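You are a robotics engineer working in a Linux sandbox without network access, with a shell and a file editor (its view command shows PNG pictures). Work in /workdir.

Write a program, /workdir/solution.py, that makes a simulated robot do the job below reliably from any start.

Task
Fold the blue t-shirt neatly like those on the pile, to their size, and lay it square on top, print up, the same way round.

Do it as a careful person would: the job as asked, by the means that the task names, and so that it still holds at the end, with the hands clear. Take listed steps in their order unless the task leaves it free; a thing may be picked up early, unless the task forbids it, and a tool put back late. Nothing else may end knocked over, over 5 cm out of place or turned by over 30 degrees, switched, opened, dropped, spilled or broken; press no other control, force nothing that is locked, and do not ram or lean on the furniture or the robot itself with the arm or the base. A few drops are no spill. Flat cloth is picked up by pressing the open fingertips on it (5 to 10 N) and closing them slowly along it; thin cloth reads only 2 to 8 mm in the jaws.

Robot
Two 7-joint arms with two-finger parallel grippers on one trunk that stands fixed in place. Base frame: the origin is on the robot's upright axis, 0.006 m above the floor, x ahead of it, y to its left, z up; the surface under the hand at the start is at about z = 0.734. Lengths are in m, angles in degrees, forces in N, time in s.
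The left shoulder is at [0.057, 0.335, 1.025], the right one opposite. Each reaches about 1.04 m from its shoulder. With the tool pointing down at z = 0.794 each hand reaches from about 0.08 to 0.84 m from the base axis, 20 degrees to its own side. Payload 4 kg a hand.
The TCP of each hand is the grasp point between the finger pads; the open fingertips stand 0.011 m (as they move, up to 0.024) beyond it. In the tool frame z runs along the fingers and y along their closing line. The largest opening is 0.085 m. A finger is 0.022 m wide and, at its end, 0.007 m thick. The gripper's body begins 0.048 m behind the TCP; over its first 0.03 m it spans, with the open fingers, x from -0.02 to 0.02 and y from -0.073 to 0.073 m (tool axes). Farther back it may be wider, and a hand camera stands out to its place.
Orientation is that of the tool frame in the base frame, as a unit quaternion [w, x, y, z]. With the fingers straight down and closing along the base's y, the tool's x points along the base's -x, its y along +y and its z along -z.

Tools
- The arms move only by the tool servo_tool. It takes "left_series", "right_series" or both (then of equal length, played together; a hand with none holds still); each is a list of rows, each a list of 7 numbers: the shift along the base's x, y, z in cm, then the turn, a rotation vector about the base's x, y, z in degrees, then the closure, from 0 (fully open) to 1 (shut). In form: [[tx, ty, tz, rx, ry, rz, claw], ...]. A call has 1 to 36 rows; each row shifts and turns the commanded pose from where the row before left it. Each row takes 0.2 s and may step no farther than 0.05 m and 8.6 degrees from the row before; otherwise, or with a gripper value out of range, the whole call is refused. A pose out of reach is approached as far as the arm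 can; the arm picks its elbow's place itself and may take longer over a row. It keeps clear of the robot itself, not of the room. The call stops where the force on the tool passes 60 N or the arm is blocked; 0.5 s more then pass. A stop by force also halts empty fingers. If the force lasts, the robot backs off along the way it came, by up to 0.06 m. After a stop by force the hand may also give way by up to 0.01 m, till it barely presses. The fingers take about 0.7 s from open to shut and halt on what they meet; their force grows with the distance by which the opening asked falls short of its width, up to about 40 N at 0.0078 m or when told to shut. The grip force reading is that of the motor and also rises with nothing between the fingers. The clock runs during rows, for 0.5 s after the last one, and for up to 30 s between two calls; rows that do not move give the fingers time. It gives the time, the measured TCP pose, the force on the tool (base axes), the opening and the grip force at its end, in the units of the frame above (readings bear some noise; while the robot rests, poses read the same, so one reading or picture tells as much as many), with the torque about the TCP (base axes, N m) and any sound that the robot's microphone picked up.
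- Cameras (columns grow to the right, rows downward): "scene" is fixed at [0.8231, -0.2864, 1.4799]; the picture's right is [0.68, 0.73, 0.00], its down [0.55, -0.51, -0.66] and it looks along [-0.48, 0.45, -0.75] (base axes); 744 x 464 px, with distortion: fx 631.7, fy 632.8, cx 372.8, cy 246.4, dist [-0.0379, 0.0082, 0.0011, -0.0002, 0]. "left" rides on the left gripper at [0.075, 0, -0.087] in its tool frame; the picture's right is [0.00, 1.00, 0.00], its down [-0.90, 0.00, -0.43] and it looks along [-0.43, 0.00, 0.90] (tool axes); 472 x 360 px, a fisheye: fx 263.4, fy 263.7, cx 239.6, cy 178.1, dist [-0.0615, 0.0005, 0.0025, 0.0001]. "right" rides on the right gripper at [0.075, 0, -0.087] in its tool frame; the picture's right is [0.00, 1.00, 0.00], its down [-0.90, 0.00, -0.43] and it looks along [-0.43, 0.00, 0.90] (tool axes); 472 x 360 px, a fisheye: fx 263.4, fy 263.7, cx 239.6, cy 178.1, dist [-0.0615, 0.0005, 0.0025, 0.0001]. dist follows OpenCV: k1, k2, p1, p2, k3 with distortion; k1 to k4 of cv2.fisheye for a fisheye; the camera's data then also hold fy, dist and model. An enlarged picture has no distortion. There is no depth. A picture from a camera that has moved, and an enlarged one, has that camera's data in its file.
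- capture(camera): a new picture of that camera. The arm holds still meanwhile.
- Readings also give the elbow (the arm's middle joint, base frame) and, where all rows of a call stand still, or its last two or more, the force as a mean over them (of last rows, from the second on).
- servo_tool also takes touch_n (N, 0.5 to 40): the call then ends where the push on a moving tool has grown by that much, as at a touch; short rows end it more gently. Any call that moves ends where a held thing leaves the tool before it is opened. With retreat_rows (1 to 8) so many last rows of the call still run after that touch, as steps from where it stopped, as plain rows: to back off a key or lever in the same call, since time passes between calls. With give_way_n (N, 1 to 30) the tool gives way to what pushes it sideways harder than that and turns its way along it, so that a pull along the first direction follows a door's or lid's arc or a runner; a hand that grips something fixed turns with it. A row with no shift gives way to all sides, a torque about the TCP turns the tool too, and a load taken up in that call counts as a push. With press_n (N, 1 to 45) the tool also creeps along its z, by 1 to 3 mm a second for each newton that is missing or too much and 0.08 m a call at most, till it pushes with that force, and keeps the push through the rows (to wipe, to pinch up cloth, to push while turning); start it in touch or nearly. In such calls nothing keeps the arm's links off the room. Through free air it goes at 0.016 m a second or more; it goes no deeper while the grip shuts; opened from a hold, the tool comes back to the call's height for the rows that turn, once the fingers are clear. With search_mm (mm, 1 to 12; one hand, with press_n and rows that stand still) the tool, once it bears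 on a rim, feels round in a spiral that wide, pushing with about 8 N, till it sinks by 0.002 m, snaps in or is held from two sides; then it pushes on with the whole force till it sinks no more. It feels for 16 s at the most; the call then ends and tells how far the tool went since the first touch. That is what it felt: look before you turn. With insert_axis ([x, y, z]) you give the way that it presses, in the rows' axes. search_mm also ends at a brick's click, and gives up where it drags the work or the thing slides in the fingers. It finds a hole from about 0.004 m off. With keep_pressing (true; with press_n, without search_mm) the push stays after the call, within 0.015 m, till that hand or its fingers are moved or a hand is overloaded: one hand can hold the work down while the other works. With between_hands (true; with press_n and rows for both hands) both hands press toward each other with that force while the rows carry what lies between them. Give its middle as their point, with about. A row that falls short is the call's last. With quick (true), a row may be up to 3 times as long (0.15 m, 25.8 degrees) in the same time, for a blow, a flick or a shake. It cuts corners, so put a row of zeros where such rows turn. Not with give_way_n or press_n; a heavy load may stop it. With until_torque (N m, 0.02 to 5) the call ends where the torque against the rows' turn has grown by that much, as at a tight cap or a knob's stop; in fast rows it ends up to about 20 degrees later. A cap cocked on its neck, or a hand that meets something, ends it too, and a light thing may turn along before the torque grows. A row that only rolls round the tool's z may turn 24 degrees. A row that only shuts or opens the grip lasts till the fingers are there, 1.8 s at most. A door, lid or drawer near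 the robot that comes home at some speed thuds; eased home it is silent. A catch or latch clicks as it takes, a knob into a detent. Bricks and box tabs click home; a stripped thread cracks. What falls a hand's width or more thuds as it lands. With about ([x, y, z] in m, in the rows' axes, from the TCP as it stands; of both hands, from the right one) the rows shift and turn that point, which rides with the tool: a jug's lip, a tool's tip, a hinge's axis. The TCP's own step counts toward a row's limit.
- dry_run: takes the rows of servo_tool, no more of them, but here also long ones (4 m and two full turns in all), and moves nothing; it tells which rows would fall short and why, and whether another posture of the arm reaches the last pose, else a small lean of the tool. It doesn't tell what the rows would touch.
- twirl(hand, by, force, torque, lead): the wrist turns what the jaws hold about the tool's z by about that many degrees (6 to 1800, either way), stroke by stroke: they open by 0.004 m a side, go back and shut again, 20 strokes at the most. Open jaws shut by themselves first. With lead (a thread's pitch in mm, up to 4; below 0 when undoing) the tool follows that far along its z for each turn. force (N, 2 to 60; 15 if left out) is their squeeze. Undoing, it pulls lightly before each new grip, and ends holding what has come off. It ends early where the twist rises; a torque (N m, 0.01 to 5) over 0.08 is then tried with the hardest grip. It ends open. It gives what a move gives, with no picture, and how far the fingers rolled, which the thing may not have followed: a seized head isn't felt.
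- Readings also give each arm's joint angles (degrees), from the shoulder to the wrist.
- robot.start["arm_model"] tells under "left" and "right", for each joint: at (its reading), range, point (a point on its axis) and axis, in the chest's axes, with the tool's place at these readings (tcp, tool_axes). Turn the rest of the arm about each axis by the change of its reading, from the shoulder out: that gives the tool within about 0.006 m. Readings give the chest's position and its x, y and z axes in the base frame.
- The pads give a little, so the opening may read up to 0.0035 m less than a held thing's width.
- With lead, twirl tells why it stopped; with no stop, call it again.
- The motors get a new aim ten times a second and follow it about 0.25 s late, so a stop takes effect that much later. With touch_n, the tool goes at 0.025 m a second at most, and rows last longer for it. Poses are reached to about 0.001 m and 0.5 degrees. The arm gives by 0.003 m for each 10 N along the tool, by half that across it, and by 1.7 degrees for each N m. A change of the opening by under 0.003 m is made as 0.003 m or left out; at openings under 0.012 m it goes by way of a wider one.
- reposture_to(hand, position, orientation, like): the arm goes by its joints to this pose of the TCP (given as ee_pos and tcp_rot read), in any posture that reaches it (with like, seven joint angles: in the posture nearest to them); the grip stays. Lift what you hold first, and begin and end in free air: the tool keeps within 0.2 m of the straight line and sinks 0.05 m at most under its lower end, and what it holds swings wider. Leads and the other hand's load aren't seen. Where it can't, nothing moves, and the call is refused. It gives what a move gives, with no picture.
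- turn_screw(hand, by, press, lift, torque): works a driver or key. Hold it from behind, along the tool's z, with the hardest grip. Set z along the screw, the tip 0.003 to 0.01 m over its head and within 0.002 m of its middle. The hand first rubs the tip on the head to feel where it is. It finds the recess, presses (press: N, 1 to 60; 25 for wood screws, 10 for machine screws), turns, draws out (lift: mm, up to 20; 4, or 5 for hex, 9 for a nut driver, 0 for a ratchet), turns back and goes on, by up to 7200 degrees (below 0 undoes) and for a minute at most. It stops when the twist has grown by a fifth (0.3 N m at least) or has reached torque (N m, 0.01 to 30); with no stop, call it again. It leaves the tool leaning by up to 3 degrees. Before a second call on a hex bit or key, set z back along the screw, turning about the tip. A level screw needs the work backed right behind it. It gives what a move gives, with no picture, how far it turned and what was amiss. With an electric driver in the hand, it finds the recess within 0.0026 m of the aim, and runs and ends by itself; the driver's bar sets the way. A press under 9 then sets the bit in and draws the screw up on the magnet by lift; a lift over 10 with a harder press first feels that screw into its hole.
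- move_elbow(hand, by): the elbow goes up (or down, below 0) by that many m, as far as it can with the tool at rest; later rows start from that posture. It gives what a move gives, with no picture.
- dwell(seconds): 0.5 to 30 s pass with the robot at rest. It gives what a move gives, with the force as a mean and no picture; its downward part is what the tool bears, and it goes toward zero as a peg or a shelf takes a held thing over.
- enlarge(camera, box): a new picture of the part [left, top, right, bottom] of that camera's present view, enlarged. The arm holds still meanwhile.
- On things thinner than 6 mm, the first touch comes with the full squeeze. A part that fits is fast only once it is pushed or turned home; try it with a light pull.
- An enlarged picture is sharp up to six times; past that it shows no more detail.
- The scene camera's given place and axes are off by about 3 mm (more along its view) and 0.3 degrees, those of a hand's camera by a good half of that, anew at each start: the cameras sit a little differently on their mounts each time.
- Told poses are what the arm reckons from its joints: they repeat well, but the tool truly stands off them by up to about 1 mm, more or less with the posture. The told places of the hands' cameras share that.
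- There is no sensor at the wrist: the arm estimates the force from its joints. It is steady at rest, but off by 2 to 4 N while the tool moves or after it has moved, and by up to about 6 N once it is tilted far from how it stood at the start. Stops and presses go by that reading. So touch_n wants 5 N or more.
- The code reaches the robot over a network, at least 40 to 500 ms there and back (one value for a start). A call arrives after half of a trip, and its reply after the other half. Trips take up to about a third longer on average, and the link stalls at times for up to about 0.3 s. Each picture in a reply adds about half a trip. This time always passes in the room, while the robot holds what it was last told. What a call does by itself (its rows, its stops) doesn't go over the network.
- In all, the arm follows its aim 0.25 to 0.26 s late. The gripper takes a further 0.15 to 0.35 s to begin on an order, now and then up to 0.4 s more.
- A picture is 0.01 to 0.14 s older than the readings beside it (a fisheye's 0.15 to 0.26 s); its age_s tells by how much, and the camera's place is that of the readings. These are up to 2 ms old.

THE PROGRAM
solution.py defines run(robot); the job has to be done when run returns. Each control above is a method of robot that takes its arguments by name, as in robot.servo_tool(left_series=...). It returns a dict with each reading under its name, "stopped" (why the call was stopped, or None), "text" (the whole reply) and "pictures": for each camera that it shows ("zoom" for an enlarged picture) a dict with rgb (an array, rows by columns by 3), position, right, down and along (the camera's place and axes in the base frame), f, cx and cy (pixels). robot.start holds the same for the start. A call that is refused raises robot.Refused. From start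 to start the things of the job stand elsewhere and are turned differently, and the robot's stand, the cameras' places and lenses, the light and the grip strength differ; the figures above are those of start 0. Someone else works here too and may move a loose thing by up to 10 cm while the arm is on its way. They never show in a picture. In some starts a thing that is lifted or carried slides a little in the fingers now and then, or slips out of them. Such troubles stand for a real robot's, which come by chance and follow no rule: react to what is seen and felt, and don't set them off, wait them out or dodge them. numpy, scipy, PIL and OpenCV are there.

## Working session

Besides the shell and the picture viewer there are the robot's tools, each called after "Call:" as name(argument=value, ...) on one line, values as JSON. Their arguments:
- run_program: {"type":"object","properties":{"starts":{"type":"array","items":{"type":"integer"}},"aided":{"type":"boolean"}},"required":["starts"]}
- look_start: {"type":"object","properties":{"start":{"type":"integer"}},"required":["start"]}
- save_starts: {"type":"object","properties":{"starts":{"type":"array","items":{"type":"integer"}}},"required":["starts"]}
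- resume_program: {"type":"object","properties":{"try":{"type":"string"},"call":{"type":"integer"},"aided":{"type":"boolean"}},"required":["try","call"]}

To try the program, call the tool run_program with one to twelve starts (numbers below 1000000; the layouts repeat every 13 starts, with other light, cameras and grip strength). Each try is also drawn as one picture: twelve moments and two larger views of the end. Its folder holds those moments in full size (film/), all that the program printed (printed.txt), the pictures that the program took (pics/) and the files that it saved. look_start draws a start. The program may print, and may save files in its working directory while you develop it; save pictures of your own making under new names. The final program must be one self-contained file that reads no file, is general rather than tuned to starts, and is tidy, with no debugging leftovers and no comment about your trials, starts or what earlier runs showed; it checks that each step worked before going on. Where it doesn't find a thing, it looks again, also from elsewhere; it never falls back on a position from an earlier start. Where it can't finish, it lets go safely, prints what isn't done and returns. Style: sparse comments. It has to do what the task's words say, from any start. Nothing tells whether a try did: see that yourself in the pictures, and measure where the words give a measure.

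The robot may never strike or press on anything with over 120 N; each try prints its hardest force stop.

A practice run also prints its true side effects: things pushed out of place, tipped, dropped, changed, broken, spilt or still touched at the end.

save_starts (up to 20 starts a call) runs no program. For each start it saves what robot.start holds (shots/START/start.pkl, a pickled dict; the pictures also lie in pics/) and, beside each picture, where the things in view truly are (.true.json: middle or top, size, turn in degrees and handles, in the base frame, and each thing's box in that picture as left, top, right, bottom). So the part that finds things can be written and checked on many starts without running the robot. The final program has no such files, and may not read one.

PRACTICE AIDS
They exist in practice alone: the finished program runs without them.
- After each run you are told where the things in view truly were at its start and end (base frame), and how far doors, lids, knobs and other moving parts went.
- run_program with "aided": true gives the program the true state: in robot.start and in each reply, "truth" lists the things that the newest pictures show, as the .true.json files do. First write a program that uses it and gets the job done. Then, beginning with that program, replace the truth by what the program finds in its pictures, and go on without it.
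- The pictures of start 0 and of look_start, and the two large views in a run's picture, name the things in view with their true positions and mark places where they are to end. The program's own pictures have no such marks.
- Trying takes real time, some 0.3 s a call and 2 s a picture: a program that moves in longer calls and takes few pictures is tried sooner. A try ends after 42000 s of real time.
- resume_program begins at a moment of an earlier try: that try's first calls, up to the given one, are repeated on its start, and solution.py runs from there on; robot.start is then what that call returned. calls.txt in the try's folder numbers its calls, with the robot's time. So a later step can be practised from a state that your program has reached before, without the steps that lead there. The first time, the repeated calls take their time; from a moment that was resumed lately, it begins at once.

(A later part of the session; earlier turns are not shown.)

```bash
cd /workdir && mkdir -p dev/src_020 && cp src/*.py dev/src_020/ && ls && wc -l src/*.py && cat src/a_see.py
```

```text
build.sh
dev
pics
runs
shots
solution.py
src
start0
v
  313 src/a_see.py
  378 src/b_move.py
  434 src/c_job.py
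 1125 total
"""Spread a crumpled t-shirt, fold it like those on the pile and lay it on top."""
import collections
import itertools

import cv2
import numpy as np
from scipy import ndimage, optimize
from scipy.spatial import cKDTree
from scipy.spatial.transform import Rotation

HANDS = ("left", "right")
OTHER = {"left": "right", "right": "left"}
SIDE = {"left": 1.0, "right": -1.0}

CELL = 0.002                          # top views: rows run along x, columns along y
ORIGIN = np.array([0.1, -1.0])
SHAPE = (560, 1000)


class Failure(Exception):
    pass


def unit(v):
    return v / (np.linalg.norm(v, axis=-1, keepdims=True) + 1e-12)


def heading(v):
    return np.degrees(np.arctan2(v[1], v[0]))


def towards(degrees):
    return np.array([np.cos(np.radians(degrees)), np.sin(np.radians(degrees))])


def left_of(v):
    return np.stack([-v[..., 1], v[..., 0]], -1)


def wrap(degrees):
    return (degrees + 180) % 360 - 180


def dist(a, b):
    return np.linalg.norm(np.subtract(a, b), axis=-1)


def over(value, limit):
    return np.maximum(value - limit, 0)


def minimise(residuals, guess, step, rounds=40):
    """Least squares for a function that takes a batch of guesses."""
    best = np.array(guess, float)
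    dampings = np.array([1e-4, 1e-2, 0.1, 1, 10, 100])
    for _ in range(rounds):
        r = residuals(np.vstack([best, best + np.diag(np.broadcast_to(step, best.shape))]))
        slopes, before = r[1:] - r[0], (r[0] ** 2).sum()
        normal = slopes @ slopes.T
        scale = np.diag(np.diag(normal) + 1e-12)
        tries = np.array([best - step * np.linalg.solve(normal + d * scale, slopes @ r[0]) for d in dampings])
        costs = (residuals(tries) ** 2).sum(1)
        if costs.min() > 0.999 * before:
            return before, best
        best = tries[costs.argmin()]
    return costs.min(), best


class Frame:
    """A place and a heading on the table."""

    def __init__(self, origin, angle):
        self.origin, self.angle = np.array(origin, float), float(angle)
        self.x = towards(angle)
        self.y = left_of(self.x)

    def world(self, p):
        return self.origin + np.asarray(p, float) @ np.array([self.x, self.y])

    def local(self, p):
        return (np.asarray(p, float) - self.origin) @ np.array([self.x, self.y]).T


# ---------------------------------------------------------------- seeing

def project(pic, points):
    d = points - pic["position"]
    x, y, z = d @ pic["right"], d @ pic["down"], d @ pic["along"]
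    r = np.hypot(x, y) + 1e-12
    angle = np.arctan2(r, z)
    k = pic.get("dist", np.zeros(5))
    if pic.get("model") == "fisheye":
        radius = angle * np.polyval([k[3], k[2], k[1], k[0], 1], angle ** 2)
    else:
        t = np.tan(np.minimum(angle, 1.1))
        radius = t * np.polyval([k[4], k[1], k[0], 1], t ** 2)
    u = pic["f"] * x * radius / r + pic["cx"]
    v = pic.get("fy", pic["f"]) * y * radius / r + pic["cy"]
    return u.astype(np.float32), v.astype(np.float32), angle


def cells(points):
    index = np.round((np.asarray(points) - ORIGIN) / CELL).astype(int)
    return tuple(np.moveaxis(np.clip(index, 0, np.array(SHAPE) - 1), -1, 0))


def places(mask):
    return np.argwhere(mask) * CELL + ORIGIN


def area(mask):
    return mask.sum() * CELL ** 2


def grow(mask, by):
    if by < 0:
        return ~grow(~mask, -by)
    return cv2.distanceTransform((~mask).astype(np.uint8), cv2.DIST_L2, 5) <= by / CELL


def fill(polygon):
    mask = np.zeros(SHAPE, np.uint8)
    corners = np.round((np.asarray(polygon) - ORIGIN)[:, ::-1] / CELL * 16).astype(np.int32)
    return cv2.fillPoly(mask, [corners], 1, shift=4) > 0


def blobs(mask, least):
    labels, count = ndimage.label(mask)
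    sizes = np.bincount(labels.ravel())[1:] * CELL ** 2
    return [labels == i + 1 for i in np.argsort(-sizes) if sizes[i] >= least]


def resample(loop, step):
    loop = np.vstack([loop, loop[:1]])
    s = np.r_[0, np.cumsum(dist(loop[1:], loop[:-1]))]
    t = np.linspace(0, s[-1], max(int(s[-1] / step), 8), endpoint=False)
    return np.stack([np.interp(t, s, loop[:, i]) for i in range(2)], 1)


def outline(mask, step=0.003):
    """The rim of a blob, anticlockwise in even steps."""
    loops, _ = cv2.findContours(mask.astype(np.uint8), cv2.RETR_EXTERNAL, cv2.CHAIN_APPROX_NONE)
    loop = max(loops, key=len)[:, 0, ::-1] * CELL + ORIGIN
    if cv2.contourArea(loop.astype(np.float32), True) < 0:
        loop = loop[::-1]
    loop = resample(ndimage.gaussian_filter1d(loop, 1.0, axis=0, mode="wrap"), step)
    return loop + normals(loop) * CELL / 2


def normals(loop, span=2):
    return -left_of(unit(np.roll(loop, -span, 0) - np.roll(loop, span, 0)))


def sharpness(rim, span=8):
    ahead, behind = unit(np.roll(rim, -span, 0) - rim), unit(rim - np.roll(rim, span, 0))
    return np.degrees(np.arctan2((left_of(behind) * ahead).sum(1), (behind * ahead).sum(1)))


class View:
    """A picture redrawn as the plane at height z, seen from above."""

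    def __init__(self, pic, z):
        self.pic, self.z = pic, z
        grid = np.moveaxis(np.indices(SHAPE), 0, -1) * CELL + ORIGIN
        u, v, angle = project(pic, np.dstack([grid, np.full(SHAPE, z)]))
        rows, columns = pic["rgb"].shape[:2]
        self.seen = (angle < 1.02) & (u > 1) & (v > 1) & (u < columns - 2) & (v < rows - 2)
        self.rgb = cv2.remap(pic["rgb"].astype(np.float32), u, v, cv2.INTER_LINEAR)
        red, green, blue = np.moveaxis(cv2.GaussianBlur(self.rgb, (0, 0), 0.7), -1, 0)
        self.blue = self.seen & (blue - red > 0.06 * (blue + red) + 2) & (blue > 1.08 * green)
        self.red = red

    def garments(self, within):
        """Blue patches, cut off halfway up their blurred edges."""
        core = ndimage.binary_opening(self.blue & within, iterations=2)
        window = np.ones((9, 9), np.uint8)
        low, high = cv2.erode(self.red, window), cv2.dilate(self.red, window)
        dark = (self.red < 0.45 * low + 0.55 * high) | (high < 1.5 * low)
        mask = ndimage.binary_opening(core | (grow(core, 0.006) & dark))
        return blobs(mask, 0.004)

    def smooth_region(self):
        light = np.log(cv2.GaussianBlur(self.rgb[..., 1], (0, 0), 1.5) + 10)
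        smooth = self.seen & (np.hypot(*np.gradient(light)) < 0.012) & ~self.blue
        around = grow(self.blue & ndimage.binary_erosion(self.blue, iterations=10), 0.08)
        found = blobs(grow(smooth, -0.012), 0.05)
        return grow(max(found, key=lambda b: (b & around).sum()), 0.02) if found else None


class Table(Frame):
    """Its origin is on the near edge, straight ahead of the robot."""

    def __init__(self, views):
        regions = [r for r in (v.smooth_region() for v in views) if r is not None]
        if not regions:
            raise Failure("the table was not found")
        points = places(np.any(regions, 0)).astype(np.float32)
        angle = (cv2.minAreaRect(points)[2] + 45) % 90 - 45
        low, high = np.percentile(Frame([0, 0], angle).local(points), [0.1, 99.9], axis=0)
        super().__init__(towards(angle) * low[0], angle)
        self.depth, self.right, self.left = high[0] - low[0], low[1], high[1]
        self.mask = fill(self.world([[0, self.right], [self.depth, self.right],
                                     [self.depth, self.left], [0, self.left]]))


def print_of(mask):
    """The light print on a folded shirt; it may run up to the edge."""
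    hull = fill(cv2.convexHull(places(mask).astype(np.float32))[:, 0])
    inner, light = grow(hull, -0.04), grow(hull, -0.002) & ~mask
    return np.any([np.zeros(SHAPE, bool)] + [b for b in blobs(light, 0.0002) if (b & inner).any()], 0)


class Parcel(Frame):
    """The rectangle of a folded shirt; x points to the collar, away from the print or roughly as told."""

    def __init__(self, mask, roughly=None):
        self.motif = print_of(mask)
        self.mask = ndimage.binary_fill_holes(mask | self.motif)
        self.rim = outline(self.mask)
        centre, size, angle = cv2.minAreaRect(self.rim.astype(np.float32))
        frame = Frame(centre, angle + (90 if size[1] > size[0] else 0))
        if roughly is not None:
            frame = Frame(centre, roughly)
        elif self.motif.any() and frame.local(places(self.motif).mean(0))[0] > 0:
            frame = Frame(centre, frame.angle + 180)
        p = frame.local(self.rim)
        middle = np.abs(p[:, 0]) < 0.35 * max(size)
        sides = [np.polyfit(*p[middle & (s * normals(p)[:, 1] > 0)].T, 1) for s in (1, -1)]
        slope, offset = np.mean(sides, 0)
        frame = Frame(frame.world([0, offset]), frame.angle + np.degrees(np.arctan(slope)))
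        p = frame.local(self.rim)
        super().__init__(frame.world([(p[:, 0].min() + p[:, 0].max()) / 2, 0]), wrap(frame.angle))
        self.length, self.width = np.ptp(p[:, 0]), sides[0][1] - sides[1][1]
        self.fullness = area(self.mask) / (size[0] * size[1])

    def compare(self, other):
        """How well the other's print matches this one, and by what angle and shift it is off."""
        def patch(motif, angle, half):
            grid = CELL * (np.moveaxis(np.indices((2 * half + 1,) * 2), 0, -1) - half)
            return motif[cells(Frame(places(self.motif).mean(0), self.angle + angle).world(grid))].astype(np.float32)

        angles = np.arange(-20, 21)
        fits = np.array([cv2.matchTemplate(patch(other.motif, a, 65), patch(self.motif, 0, 40), cv2.TM_CCORR_NORMED)
                         for a in angles])
        best, *shift = np.unravel_index(fits.argmax(), fits.shape)
        return fits.max(), angles[best], CELL * (np.array(shift) - 25)


# A flat t-shirt: x runs from the hem to the collar.
HEM, ARMPIT, CUFF, SLEEVE, NECK = np.array([[0, 0.158], [0.253, 0.162], [0.245, 0.2], [0.333, 0.246], [0.43, 0.053]])
HALF_PATTERN = np.array([HEM, ARMPIT, CUFF, SLEEVE, [0.38, 0.16], [0.402, 0.1], NECK, [0.419, 0.02]])
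PATTERN = resample(np.vstack([HALF_PATTERN * [1, -1], HALF_PATTERN[::-1]]), 0.003)


class Shirt(Frame):
    """The pattern, placed where it explains most of a blob's rim."""

    def __init__(self, mask):
        self.mask = ndimage.binary_fill_holes(mask)
        self.print_up = bool(blobs(self.mask & ~mask, 0.0002))
        self.rim, self.centre = outline(mask), places(mask).mean(0)
        self.outward, self.sharpness = normals(self.rim, 4), sharpness(self.rim)
        self.tree = cKDTree(np.c_[PATTERN, 0.02 * normals(PATTERN, 4)])
        guesses = sorted((self.vote(angle) for angle in range(0, 360, 6)), key=self.merit)[-12:]
        best = max((self.refine(guess) for guess in guesses), key=self.merit)
        super().__init__(best.origin, wrap(best.angle))
        self.gaps = cKDTree(self.rim).query(self.world(PATTERN))[0]
        self.openness = area(self.mask) / cv2.contourArea(PATTERN.astype(np.float32))

    def vote(self, angle):
        turned = Frame([0, 0], angle).world(PATTERN)
        i, j = np.nonzero(self.outward[::2] @ normals(turned, 4)[::2].T > 0.97)
        origins = self.rim[::2][i] - turned[::2][j]
        edges = np.linspace(-0.6, 0.6, 121)
        votes = np.histogram2d(*(origins - self.centre).T, edges)[0]
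        peak = np.unravel_index(ndimage.gaussian_filter(votes, 1.2).argmax(), votes.shape)
        return Frame(self.centre + edges[list(peak)] + 0.005, angle)

    def match(self, frame):
        return self.tree.query(np.c_[frame.local(self.rim), 0.02 * Frame([0, 0], frame.angle).local(self.outward)])

    def merit(self, frame):
        beyond = ~grow(fill(frame.world(PATTERN)), 0.025)[cells(self.rim)]
        return np.mean(np.exp(-(self.match(frame)[0] / 0.016) ** 2) - beyond)

    def refine(self, frame):
        for scale in np.geomspace(0.025, 0.01, 8):
            gaps, index = self.match(frame)
            p, n, weight = frame.local(self.rim), normals(PATTERN, 4)[index], 1 / (1 + (gaps / scale) ** 2)
            terms = np.c_[n, (left_of(p) * n).sum(1)] * weight[:, None]
            step = np.linalg.lstsq(terms, ((p - PATTERN[index]) * n).sum(1) * weight, rcond=None)[0]
            frame = Frame(frame.world(step[:2]), frame.angle + np.degrees(step[2]))
        return frame

    def corner(self, landmark, side, within):
        """Where the rim stands for a corner of the pattern, and whether it shows a corner there."""
        away = dist(self.rim, self.world(landmark * [1, side]))
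        i = np.argmax(np.where(away < within, self.sharpness - 500 * away, -np.inf))
        clear = away[i] < within and self.sharpness[i] > 45
        return self.rim[i if clear else away.argmin()], clear

    def corners(self, side):
        """Hem corner and sleeve tip of a side."""
        return self.corner(HEM, side, 0.04 if self.openness < 0.78 else 0.09), self.corner(SLEEVE, side, 0.07)

    def clear_sides(self):
        """The sides that show both corners, the nearer first."""
        sides = [s for s in (1, -1) if self.openness > 0.47 and all(clear for _, clear in self.corners(s))]
        return sorted(sides, key=lambda s: s * self.y[0])

    def grips(self, side):
        """Where to pinch a side, in the shirt's frame."""
        return self.local([xy for xy, _ in self.corners(side)]) + [[0.018, -side * 0.026], [-0.006, -side * 0.026]]
```

```bash
cd /workdir && cat src/b_move.py
```

```text
# ---------------------------------------------------------------- moving
# A pose is [x, y, z, yaw, lean towards x, lean towards y, closure].

HALF = 0.5
JAW = 0.0425
THIN = 0.0007
CLEAR = 0.14
UP = np.array([0, 0, 1.0])
HAND_BALLS = np.array([[0, 0, 0.005, 0.022], [0, 0.045, -0.06, 0.026], [0, -0.045, -0.06, 0.026],
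                       [0, 0, -0.115, 0.048], [0.07, 0, -0.105, 0.036], [0, 0, -0.2, 0.048]])
RADII = np.r_[HAND_BALLS[:, 3], 0.064, 0.074, 0.08, 0.08, 0.07, 0.06]

Step = collections.namedtuple("Step", "point yaw lean outside grab")


def tool_axes(yaw, lean):
    way, angle = unit(lean), np.radians(dist(lean, 0))[..., None]
    ahead = np.moveaxis(towards(yaw), 0, -1)
    axes = []
    for level in (-ahead, left_of(ahead)):
        part = (level * way).sum(-1, keepdims=True)
        axes.append(np.concatenate([level + part * (np.cos(angle) - 1) * way, part * np.sin(angle)], -1))
    return np.stack(axes + [np.concatenate([way * np.sin(angle), -np.cos(angle)], -1)], -2)


def orientation(pose):
    return Rotation.from_matrix(tool_axes(pose[3], pose[4:6]).T)


def servo_rows(poses):
    return [[*(100 * (b[:3] - a[:3])).tolist(),
             *(orientation(b) * orientation(a).inv()).as_rotvec(degrees=True).tolist(),
             float(np.clip(b[6], 0, 1))] for a, b in zip(poses[:-1], poses[1:])]


def fingertip(closure):
    """How far the fingertips stand beyond the TCP."""
    return np.interp(closure, [0, 0.2, 0.3, 0.5, 0.6, 0.8, 1],
                     [0.011, 0.016, 0.0183, 0.0218, 0.0228, 0.0242, 0.0245])


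class Arm:
    def __init__(self, model, chest):
        self.at, self.range = np.radians(model["at"]), np.radians(model["range"])
        self.points, self.axes = np.array(model["point"]) + chest, unit(np.array(model["axis"]))
        self.tcp = np.array(model["tcp"]) + chest
        self.tool = Rotation.from_matrix(np.array(model["tool_axes"]).T).as_matrix()
        self.shoulder, elbow, wrist = self.points[[1, 3, 5]]
        self.upper, self.fore, self.hand = dist([self.shoulder, elbow, wrist], [elbow, wrist, self.tcp])

    def forward(self, joints):
        turn, shift, points, axes = np.eye(3), np.zeros(3), [], []
        steps = Rotation.from_rotvec(self.axes * (joints - self.at)[:, None]).as_matrix()
        for step, point, axis in zip(steps, self.points, self.axes):
            points.append(turn @ point + shift)
            axes.append(turn @ axis)
            turn, shift = turn @ step, shift + turn @ (point - step @ point)
        return turn @ self.tcp + shift, turn @ self.tool, np.array(points), np.array(axes)

    def joints(self, pose):
        """Joint angles for a pose, with the elbow straight up."""
        goal = orientation(pose).as_matrix()
        azimuth = heading(pose[:3] - self.hand * goal[:, 2] - self.shoulder)
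        q = np.radians([azimuth * self.axes[0, 2], 30, 0, 80, 0, 60, 0])
        for _ in range(60):
            tcp, tool, points, axes = self.forward(q)
            error = np.r_[pose[:3] - tcp, 0.3 * Rotation.from_matrix(goal @ tool.T).as_rotvec()]
            jacobian = np.vstack([np.cross(axes, tcp - points).T, 0.3 * axes.T])
            jacobian[:, 2] = 0
            step = jacobian.T @ np.linalg.solve(jacobian @ jacobian.T + 1e-4 * np.eye(6), error)
            q = np.clip(q + step / max(1, np.abs(step).max() / 0.3), *self.range.T)
        return np.degrees(q)

    def shape(self, tcp, axes):
        """Centres of balls round the arm with its elbow up, and how much it strains there."""
        along = axes[..., 2, :]
        wrist = tcp - self.hand * along
        reach, out = dist(wrist, self.shoulder)[..., None], unit(wrist - self.shoulder)
        foot = (self.upper ** 2 - self.fore ** 2 + reach ** 2) / (2 * reach)
        up = unit(UP - out * out[..., 2:])
        elbow = self.shoulder + foot * out + np.sqrt(over(self.upper ** 2, foot ** 2)) * up
        bend = np.degrees(np.arccos(np.clip((unit(wrist - elbow) * along).sum(-1, keepdims=True), -1, 1)))
        ahead = ((elbow - self.shoulder)[..., :2] * unit(out[..., :2])).sum(-1, keepdims=True)
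        strain = np.concatenate([200 * over(reach, self.upper + self.fore - 0.03), 200 * over(0.3, reach),
                                 over(bend, 100) / 3, over(22, bend) / 8, 30 * over(0.13, ahead)], -1)
        links = [a + t * (b - a) for a, b in ((wrist, elbow), (elbow, self.shoulder)) for t in (0, 0.33, 0.66)]
        return np.concatenate([tcp[..., None, :] + HAND_BALLS[:, :3] @ axes, np.stack(links, -2)], -2), strain

    def easy_yaw(self, xy):
        return 180 + heading((xy[..., :2] - self.shoulder[:2]).T)


class Track:
    """The way of one pinch, as x, y and height of the fingertips; it takes hold at the first point.

    across: heading of the closing line, kept to within about `spare` degrees;
    turn and tilt: the change of yaw and the wanted lean at each point;
    play: by about how many degrees the fingers may twist the held edge;
    edge: one finger pins the cloth at the first point while the other sweeps in against `across`;
    dip: slope of the closing line that lets the sweeping finger reach the lowest layer;
    away: the shift with which the opened fingers leave the last point;
    rank: 1 or 2 where two hands are too close to pinch at once, so that the first leans aside for the second."""

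    def __init__(self, points, across, spare=60, turn=0, tilt=0, play=50, edge=False, dip=0, away=(0, 0, 0.03), rank=0):
        self.across, self.spare, self.play, self.edge, self.dip = across, spare, play, edge, dip
        self.grab = max(rank, 1)
        lead = np.outer([[CLEAR, 0], [0.1, 0, 0.005], [0.24, 0.24, 0]][rank], UP)
        self.points = np.vstack([points[0] + lead, points[1:], points[-1] + away, points[-1] + away + CLEAR * UP])
        self.turn = np.pad(np.broadcast_to(turn, len(points)), (len(lead) - 1, 2), "edge")
        self.tilt = np.pad(np.broadcast_to(tilt, (len(points), 2)), ((len(lead) - 1, 2), (0, 0)), "edge")

    def sweeper(self, yaw):
        return np.sign(left_of(towards(yaw)) @ towards(self.across)) * self.edge

    def steps(self, yaws, leans):
        outside = left_of(towards(yaws[self.grab])) * self.sweeper(yaws[self.grab])
        return [Step(*step, outside * (i <= self.grab), i == self.grab)
                for i, step in enumerate(zip(self.points, yaws, leans))]


class Rig:
    """The two arms, addressed by fingertip place and height over the table."""

    def __init__(self, robot):
        self.robot, self.state = robot, robot.start
        chest = np.array(robot.start["chest position"])
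        self.arms = {h: Arm(robot.start["arm_model"][h], chest) for h in HANDS}
        self.aim = {h: np.array([0, 0, 0, 180, 0, 0, 0.0]) for h in HANDS}
        self.z = 0.735                # nominal until the table has been touched
        self.table = None
        for hand in HANDS:
            self.aim[hand] = self.measured(hand)

    def measured(self, hand):
        w, x, y, z = self.state[hand + "_tcp_rot"]
        rotation = Rotation.from_quat([x, y, z, w])
        along = rotation.apply([0, 0, 1])
        lean = unit(along[:2]) * np.degrees(np.arccos(np.clip(-along[2], -1, 1)))
        pose = np.r_[self.state[hand + "_ee_pos"], self.aim[hand][3], lean, self.aim[hand][6]]
        pose[3] -= (orientation(pose).inv() * rotation).as_rotvec(degrees=True)[2]
        return pose

    def pose(self, point, yaw, lean=(0, 0), closure=1.0):
        """Shut fingertips over the point, the hand's lowest part at its height."""
        axes, tip = tool_axes(yaw, np.array(lean, float)), fingertip(closure)
        parts = np.array([[0, 0.011, JAW * (1 - closure) + 0.007, tip], [0, 0.02, 0.073, -0.048],
                          [0.03, 0.07, 0.04, -0.08]])
        drop = (parts @ [-axes[0, 2], abs(axes[0, 2]), abs(axes[1, 2]), -axes[2, 2]]).max()
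        drop += (-fingertip(1) * axes[2, 2] - drop) * np.interp(point[2], [0.06, 0.16], [0, 1])
        return np.r_[point[:2] - fingertip(1) * axes[2, :2], self.z + point[2] + drop, yaw, lean, closure]

    def shifted(self, hand, by=(0, 0, 0), closure=None):
        pose = self.aim[hand] + np.r_[by, 0, 0, 0, 0]
        pose[6] = pose[6] if closure is None else closure
        return pose

    def postures(self, tracks, yaws):
        """Yaws and leans that keep the arms within reach, over the table and clear of each other."""
        def unpack(x):
            for hand, part in zip(tracks, np.split(x.reshape(*x.shape[:-1], -1, 3), len(tracks), -2)):
                yield hand, part[..., 0], part[..., 1:]

        def residuals(x):
            parts, balls = [], []
            for (hand, yaw, lean), first in zip(unpack(x), yaws):
                track, arm, axes = tracks[hand], self.arms[hand], tool_axes(yaw, lean)
                centres, strain = arm.shape(track.points + [0, 0, self.z] - fingertip(1) * axes[..., 2, :], axes)
                most = 45 + 150 * track.points[:, 2]
                grab = track.grab
                slope = axes[:, grab, 1, 2] + track.sweeper(first) * np.sin(np.radians(track.dip))
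                held = np.degrees((axes[..., :2] * towards(first + track.turn).T[:, None]).sum(-1))
                parts += [(yaw[:, grab] - first) / track.spare, 100 * slope, 8 * track.dip * axes[:, grab, 0, 2],
                          (held - held[:, [grab]]) / track.play,
                          (lean - track.tilt) / 30, np.diff(lean - track.tilt, axis=1) / 15,
                          strain, over(dist(lean, 0), most) / 3, over(np.abs(yaw - arm.easy_yaw(track.points)), 135) / 5]
                parts.append(150 * over(self.table.right - 0.035 + RADII, self.table.local(centres[..., :2])[..., 1]))
                balls.append(centres)
            if len(balls) == 2:
                gaps = dist(balls[0][..., None, :], balls[1][..., None, :, :]) - RADII - RADII[:, None]
                parts.append(250 * over(0.022, gaps.min(-1)))
            return np.hstack([p.reshape(len(x), -1) for p in parts])

        guess = [np.outer(yaw + track.turn, [1, 0, 0]) for yaw, track in zip(yaws, tracks.values())]
        cost, best = minimise(residuals, np.ravel(guess), 0.05)
        return cost, {h: tracks[h].steps(yaw, lean) for h, yaw, lean in unpack(best)}

    def plan(self, tracks, hands=None):
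        """Cost and steps by hand, for the best sharing of one or two tracks."""
        options = []
        for order in [hands] if hands else itertools.permutations(HANDS, len(tracks)):
            choices = []
            for hand, track in zip(order, tracks):
                easy = np.mean(self.arms[hand].easy_yaw(track.points) - track.turn)
                offs = wrap(track.across + np.array([90, 270]) - easy)
                choices.append([(easy + off, abs(off) / 100) for off in offs if abs(off) < 140])
            crossed = sum(-SIDE[h] * t.points[:, 1] for h, t in zip(order, tracks)).max() * (len(tracks) - 1)
            for choice in itertools.product(*choices):
                yaws, twists = zip(*choice)
                cost, steps = self.postures(dict(zip(order, tracks)), yaws)
                options.append((cost + sum(twists) + 3000 * over(crossed, 0.06), steps))
        return min(options, key=lambda option: option[0])

    def move(self, ways, speed=0.24, **options):
        """Pass through waypoints, each a dict of poses by hand. Tells why it stopped, if it did."""
        hands = [h for h in HANDS if any(h in way for way in ways)]
        if speed > 0.25:
            options["quick"] = True
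        turn = 14 if speed > 0.25 else 8.3
        track = [np.array([self.aim[h] for h in hands])]
        for way in ways:
            start = track[-1]
            change = np.array([way.get(h, pose) for h, pose in zip(hands, start)]) - start
            need = max(dist(change[:, :3], 0).max() / (0.2 * speed), dist(change[:, 3:6], 0).max() / turn)
            count = max(1, int(np.ceil(need)))
            while any(dist(row[3:6], 0) > turn + 0.2 for s, c in zip(start, change)
                      for row in servo_rows([s + c * i / count for i in range(count + 1)])):
                count += 1
            track += [start + change * (i + 1) / count for i in range(count)]
        track = np.array(track)
        for first in range(0, len(track) - 1, 36):
            part = track[first:first + 37]
            series = {h + "_series": servo_rows(part[:, i]) for i, h in enumerate(hands)}
            self.state = self.robot.servo_tool(**series, **options)
            trouble = self.state["stopped"] or next((k for k in self.state if "out of reach" in k), None)
            for i, hand in enumerate(hands):
                self.aim[hand] = part[-1, i]
                free = self.aim[hand][2] > self.z + 0.1
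                off = dist(self.aim[hand][:3], self.state[hand + "_ee_pos"]) > 0.003
                if trouble or "press_n" in options or (free and off):
                    self.aim[hand] = self.measured(hand)
            if trouble:
                return trouble
        return None

    def go(self, ways, speed=0.24, **options):
        trouble = self.move(ways, speed, **options)
        if trouble:
            raise Failure(trouble)

    def room(self, poses):
        """The least room between the arms, and the way from the right one to the left one there."""
        left, right = (self.arms[h].shape(poses[h][:3], tool_axes(poses[h][3], poses[h][4:6]))[0] for h in HANDS)
        gaps = dist(left[:, None], right) - RADII - RADII[:, None]
        i, j = np.unravel_index(gaps.argmin(), gaps.shape)
        return gaps[i, j], unit(left[i] - right[j])

    def travel(self, poses):
        """Through free air, bowing apart where the arms would meet."""
        ways = []
        for share in np.linspace(0, 1, 7)[1:]:
            ways.append({h: aim + share * (poses.get(h, aim) - aim) for h, aim in self.aim.items()})
            for _ in range(8 if share < 1 else 0):
                room, apart = self.room(ways[-1])
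                for hand, pose in ways[-1].items():
                    pose[:2] += SIDE[hand] * apart[:2] * over(0.04, room) / 2
        self.go(ways, 0.4)

    def reposture(self, hand, pose, share=1.0):
        """Go to the pose with the elbow up, or that share of the way up."""
        x, y, z, w = orientation(pose).as_quat().tolist()
        like = share * self.arms[hand].joints(pose) + (1 - share) * np.array(self.state[hand + "_joint angles"])
        try:
            self.state = self.robot.reposture_to(hand=hand, position=pose[:3].tolist(), orientation=[w, x, y, z],
                                                 like=like.tolist())
        except self.robot.Refused:
            return False
        self.aim[hand][:6] = pose[:6]
        if self.state["stopped"]:
            self.aim[hand] = self.measured(hand)
            raise Failure(self.state["stopped"])
        return True

    def raise_elbow(self, hand):
        joints, pose = wrap(np.array(self.state[hand + "_joint angles"])), self.aim[hand].copy()
        if (abs(joints[2]) > 30 or joints[5] < -20) and not self.reposture(hand, pose):
            for share in (0.33, 0.5, 1):
                self.reposture(hand, pose, share)

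    def view(self, hand, height=0.005):
        return View(self.robot.capture(camera=hand)["pictures"][hand], self.z + height)

    def look(self, hand, xy, height, distance=0.3):
        """A view from straight above a place."""
        yaw = self.arms[hand].easy_yaw(xy)
        self.travel({hand: np.r_[xy + 0.055 * towards(yaw), self.z + height + distance, yaw, -14 * towards(yaw), 0]})
        self.robot.dwell(seconds=0.5)
        return self.view(hand, height)

    def feel(self, hand, xy, above):
        """Touches a top that lies lower than `above`, and tells its z."""
        def at(height):
            return {hand: self.pose(np.r_[xy, height], self.arms[hand].easy_yaw(xy), closure=HALF)}

        self.go([at(above + 0.1), at(above)])
        if not self.move([at(-0.04)], 0.012, touch_n=6):
            raise Failure("no top was felt")
        self.go([{hand: self.aim[hand]}] * 8, press_n=6)
        z = self.state[hand + "_ee_pos"][2] - fingertip(HALF)
        self.go([{hand: self.shifted(hand, [0, 0, 0.12])}])
        return z

    def holds(self, hand, least=THIN):
        return self.aim[hand][6] > 0.95 and least < self.state[hand + "_gripper_width"] < 0.03

    def check(self, hands):
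        if not all(self.holds(h) for h in hands):
            raise Failure("the cloth is not in the fingers")

    def way(self, steps, index, closure=1.0, rise=0.0, deeper=0.0):
        poses = {}
        for hand in steps:
            point, yaw, lean, outside, _ = steps[hand][index]
            poses[hand] = self.pose(point + np.r_[outside * (JAW * (1 - closure) - deeper), rise], yaw, lean, closure)
        return poses

    def close_on(self, steps, closure, deeper, force):
        self.go([self.way(steps, 1, closure, rise, deeper) for rise in (0.04, 0.009, 0.002)])
        self.go([{h: self.aim[h] for h in steps}] * 4, press_n=force, insert_axis=[0, 0, -1])
        level = self.way(steps, 1, closure)
        offsets = {h: min(self.aim[h][2] - level[h][2], 0.007) for h in steps}
        ways = []
        for i, shut in enumerate(np.r_[np.linspace(closure, 1, 5), 1]):
            ways.append(self.way(steps, 1, shut, 0, deeper))
            for hand, pose in ways[-1].items():
                pose[:3] += np.r_[0.0006 * (-1) ** i * towards(pose[3]), offsets[hand] - 0.001]
        self.go(ways)
        if any(self.state[h + "_gripper_width"] > 0.009 for h in steps):
            self.go([{h: self.shifted(h, 0.002 * UP) for h in steps}] * 3)
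        print("pinch", deeper, *[f"{h[0]} off {1000 * offsets[h]:.1f} lean {np.degrees(np.arcsin(tool_axes(*steps[h][1][1:3])[0, 2])):.0f} w {1000 * self.state[h + '_gripper_width']:.1f} g {self.state[h + '_grasp_force']:.0f}" for h in steps])  # dev

    def seize(self, steps, closure, thick):
        """A hand that has caught too little cloth tries again, farther in."""
        self.close_on(steps, closure, 0, 8 if thick else 6)
        for deeper in (0.004, 0.009):
            lacking = {h: steps[h] for h in steps if not self.holds(h, 0.004 if thick else 0.0015)}
            if lacking:
                self.go([self.way(lacking, 1, 0.7, rise) for rise in (0.002, 0.003, 0.004, 0.005, 0.04)])
                self.close_on(lacking, over(closure, deeper / (2 * JAW)), deeper, 9)
        self.check(steps)

    def pinch(self, steps, closure=HALF, thick=False):
        self.travel(self.way(steps, 0, closure))
        for hand in steps:
            self.raise_elbow(hand)
        first = {h: s for h, s in steps.items() if s[1].grab}
        second = {h: s[1:] for h, s in steps.items() if h not in first}
        if second:
            self.go([self.way(second, 0, closure)])
        self.seize(first, closure, thick)
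        if second:
            self.go([self.way(first, 1, rise=0.005), self.way(first, 2)])
            self.seize(second, closure, thick)

    def follow(self, steps, first=2, last=-2, speed=0.24):
        """A waypoint that is just out of reach is passed over."""
        ways = [self.way(steps, i) for i in range(len(next(iter(steps.values()))))[first:last]]
        while trouble := self.move(ways, speed):
            gaps = [max(dist(way[h][:3], self.aim[h][:3]) for h in way) for way in ways]
            if self.state["stopped"] or min(gaps) > 0.06:
                raise Failure(trouble)
            ways = ways[np.argmin(gaps) + 1:]
        self.check(steps)

    def shake(self, steps, index, times=3):
        if len(steps) == 1:
            self.raise_elbow(*steps)
        if self.move([self.way(steps, index, rise=rise) for rise in (-0.09, 0) * times], 0.6):
            self.go([self.way(steps, index)])
        self.check(steps)

    def release(self, steps, closure=0.65):
        self.go([self.way(steps, -3, closure, 0.0005 * i) for i in range(1, 5)] + [self.way(steps, -2, closure)], 0.12)
        self.part(self.way(steps, -1, min(closure, 0.65)))

    def part(self, poses):
        """Go to the poses, spread a little apart."""
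        middle = np.mean([pose[:2] for pose in poses.values()], 0)
        self.move([{h: np.r_[pose[:2] + 0.03 * unit(pose[:2] - middle), pose[2:]] for h, pose in poses.items()}])
```

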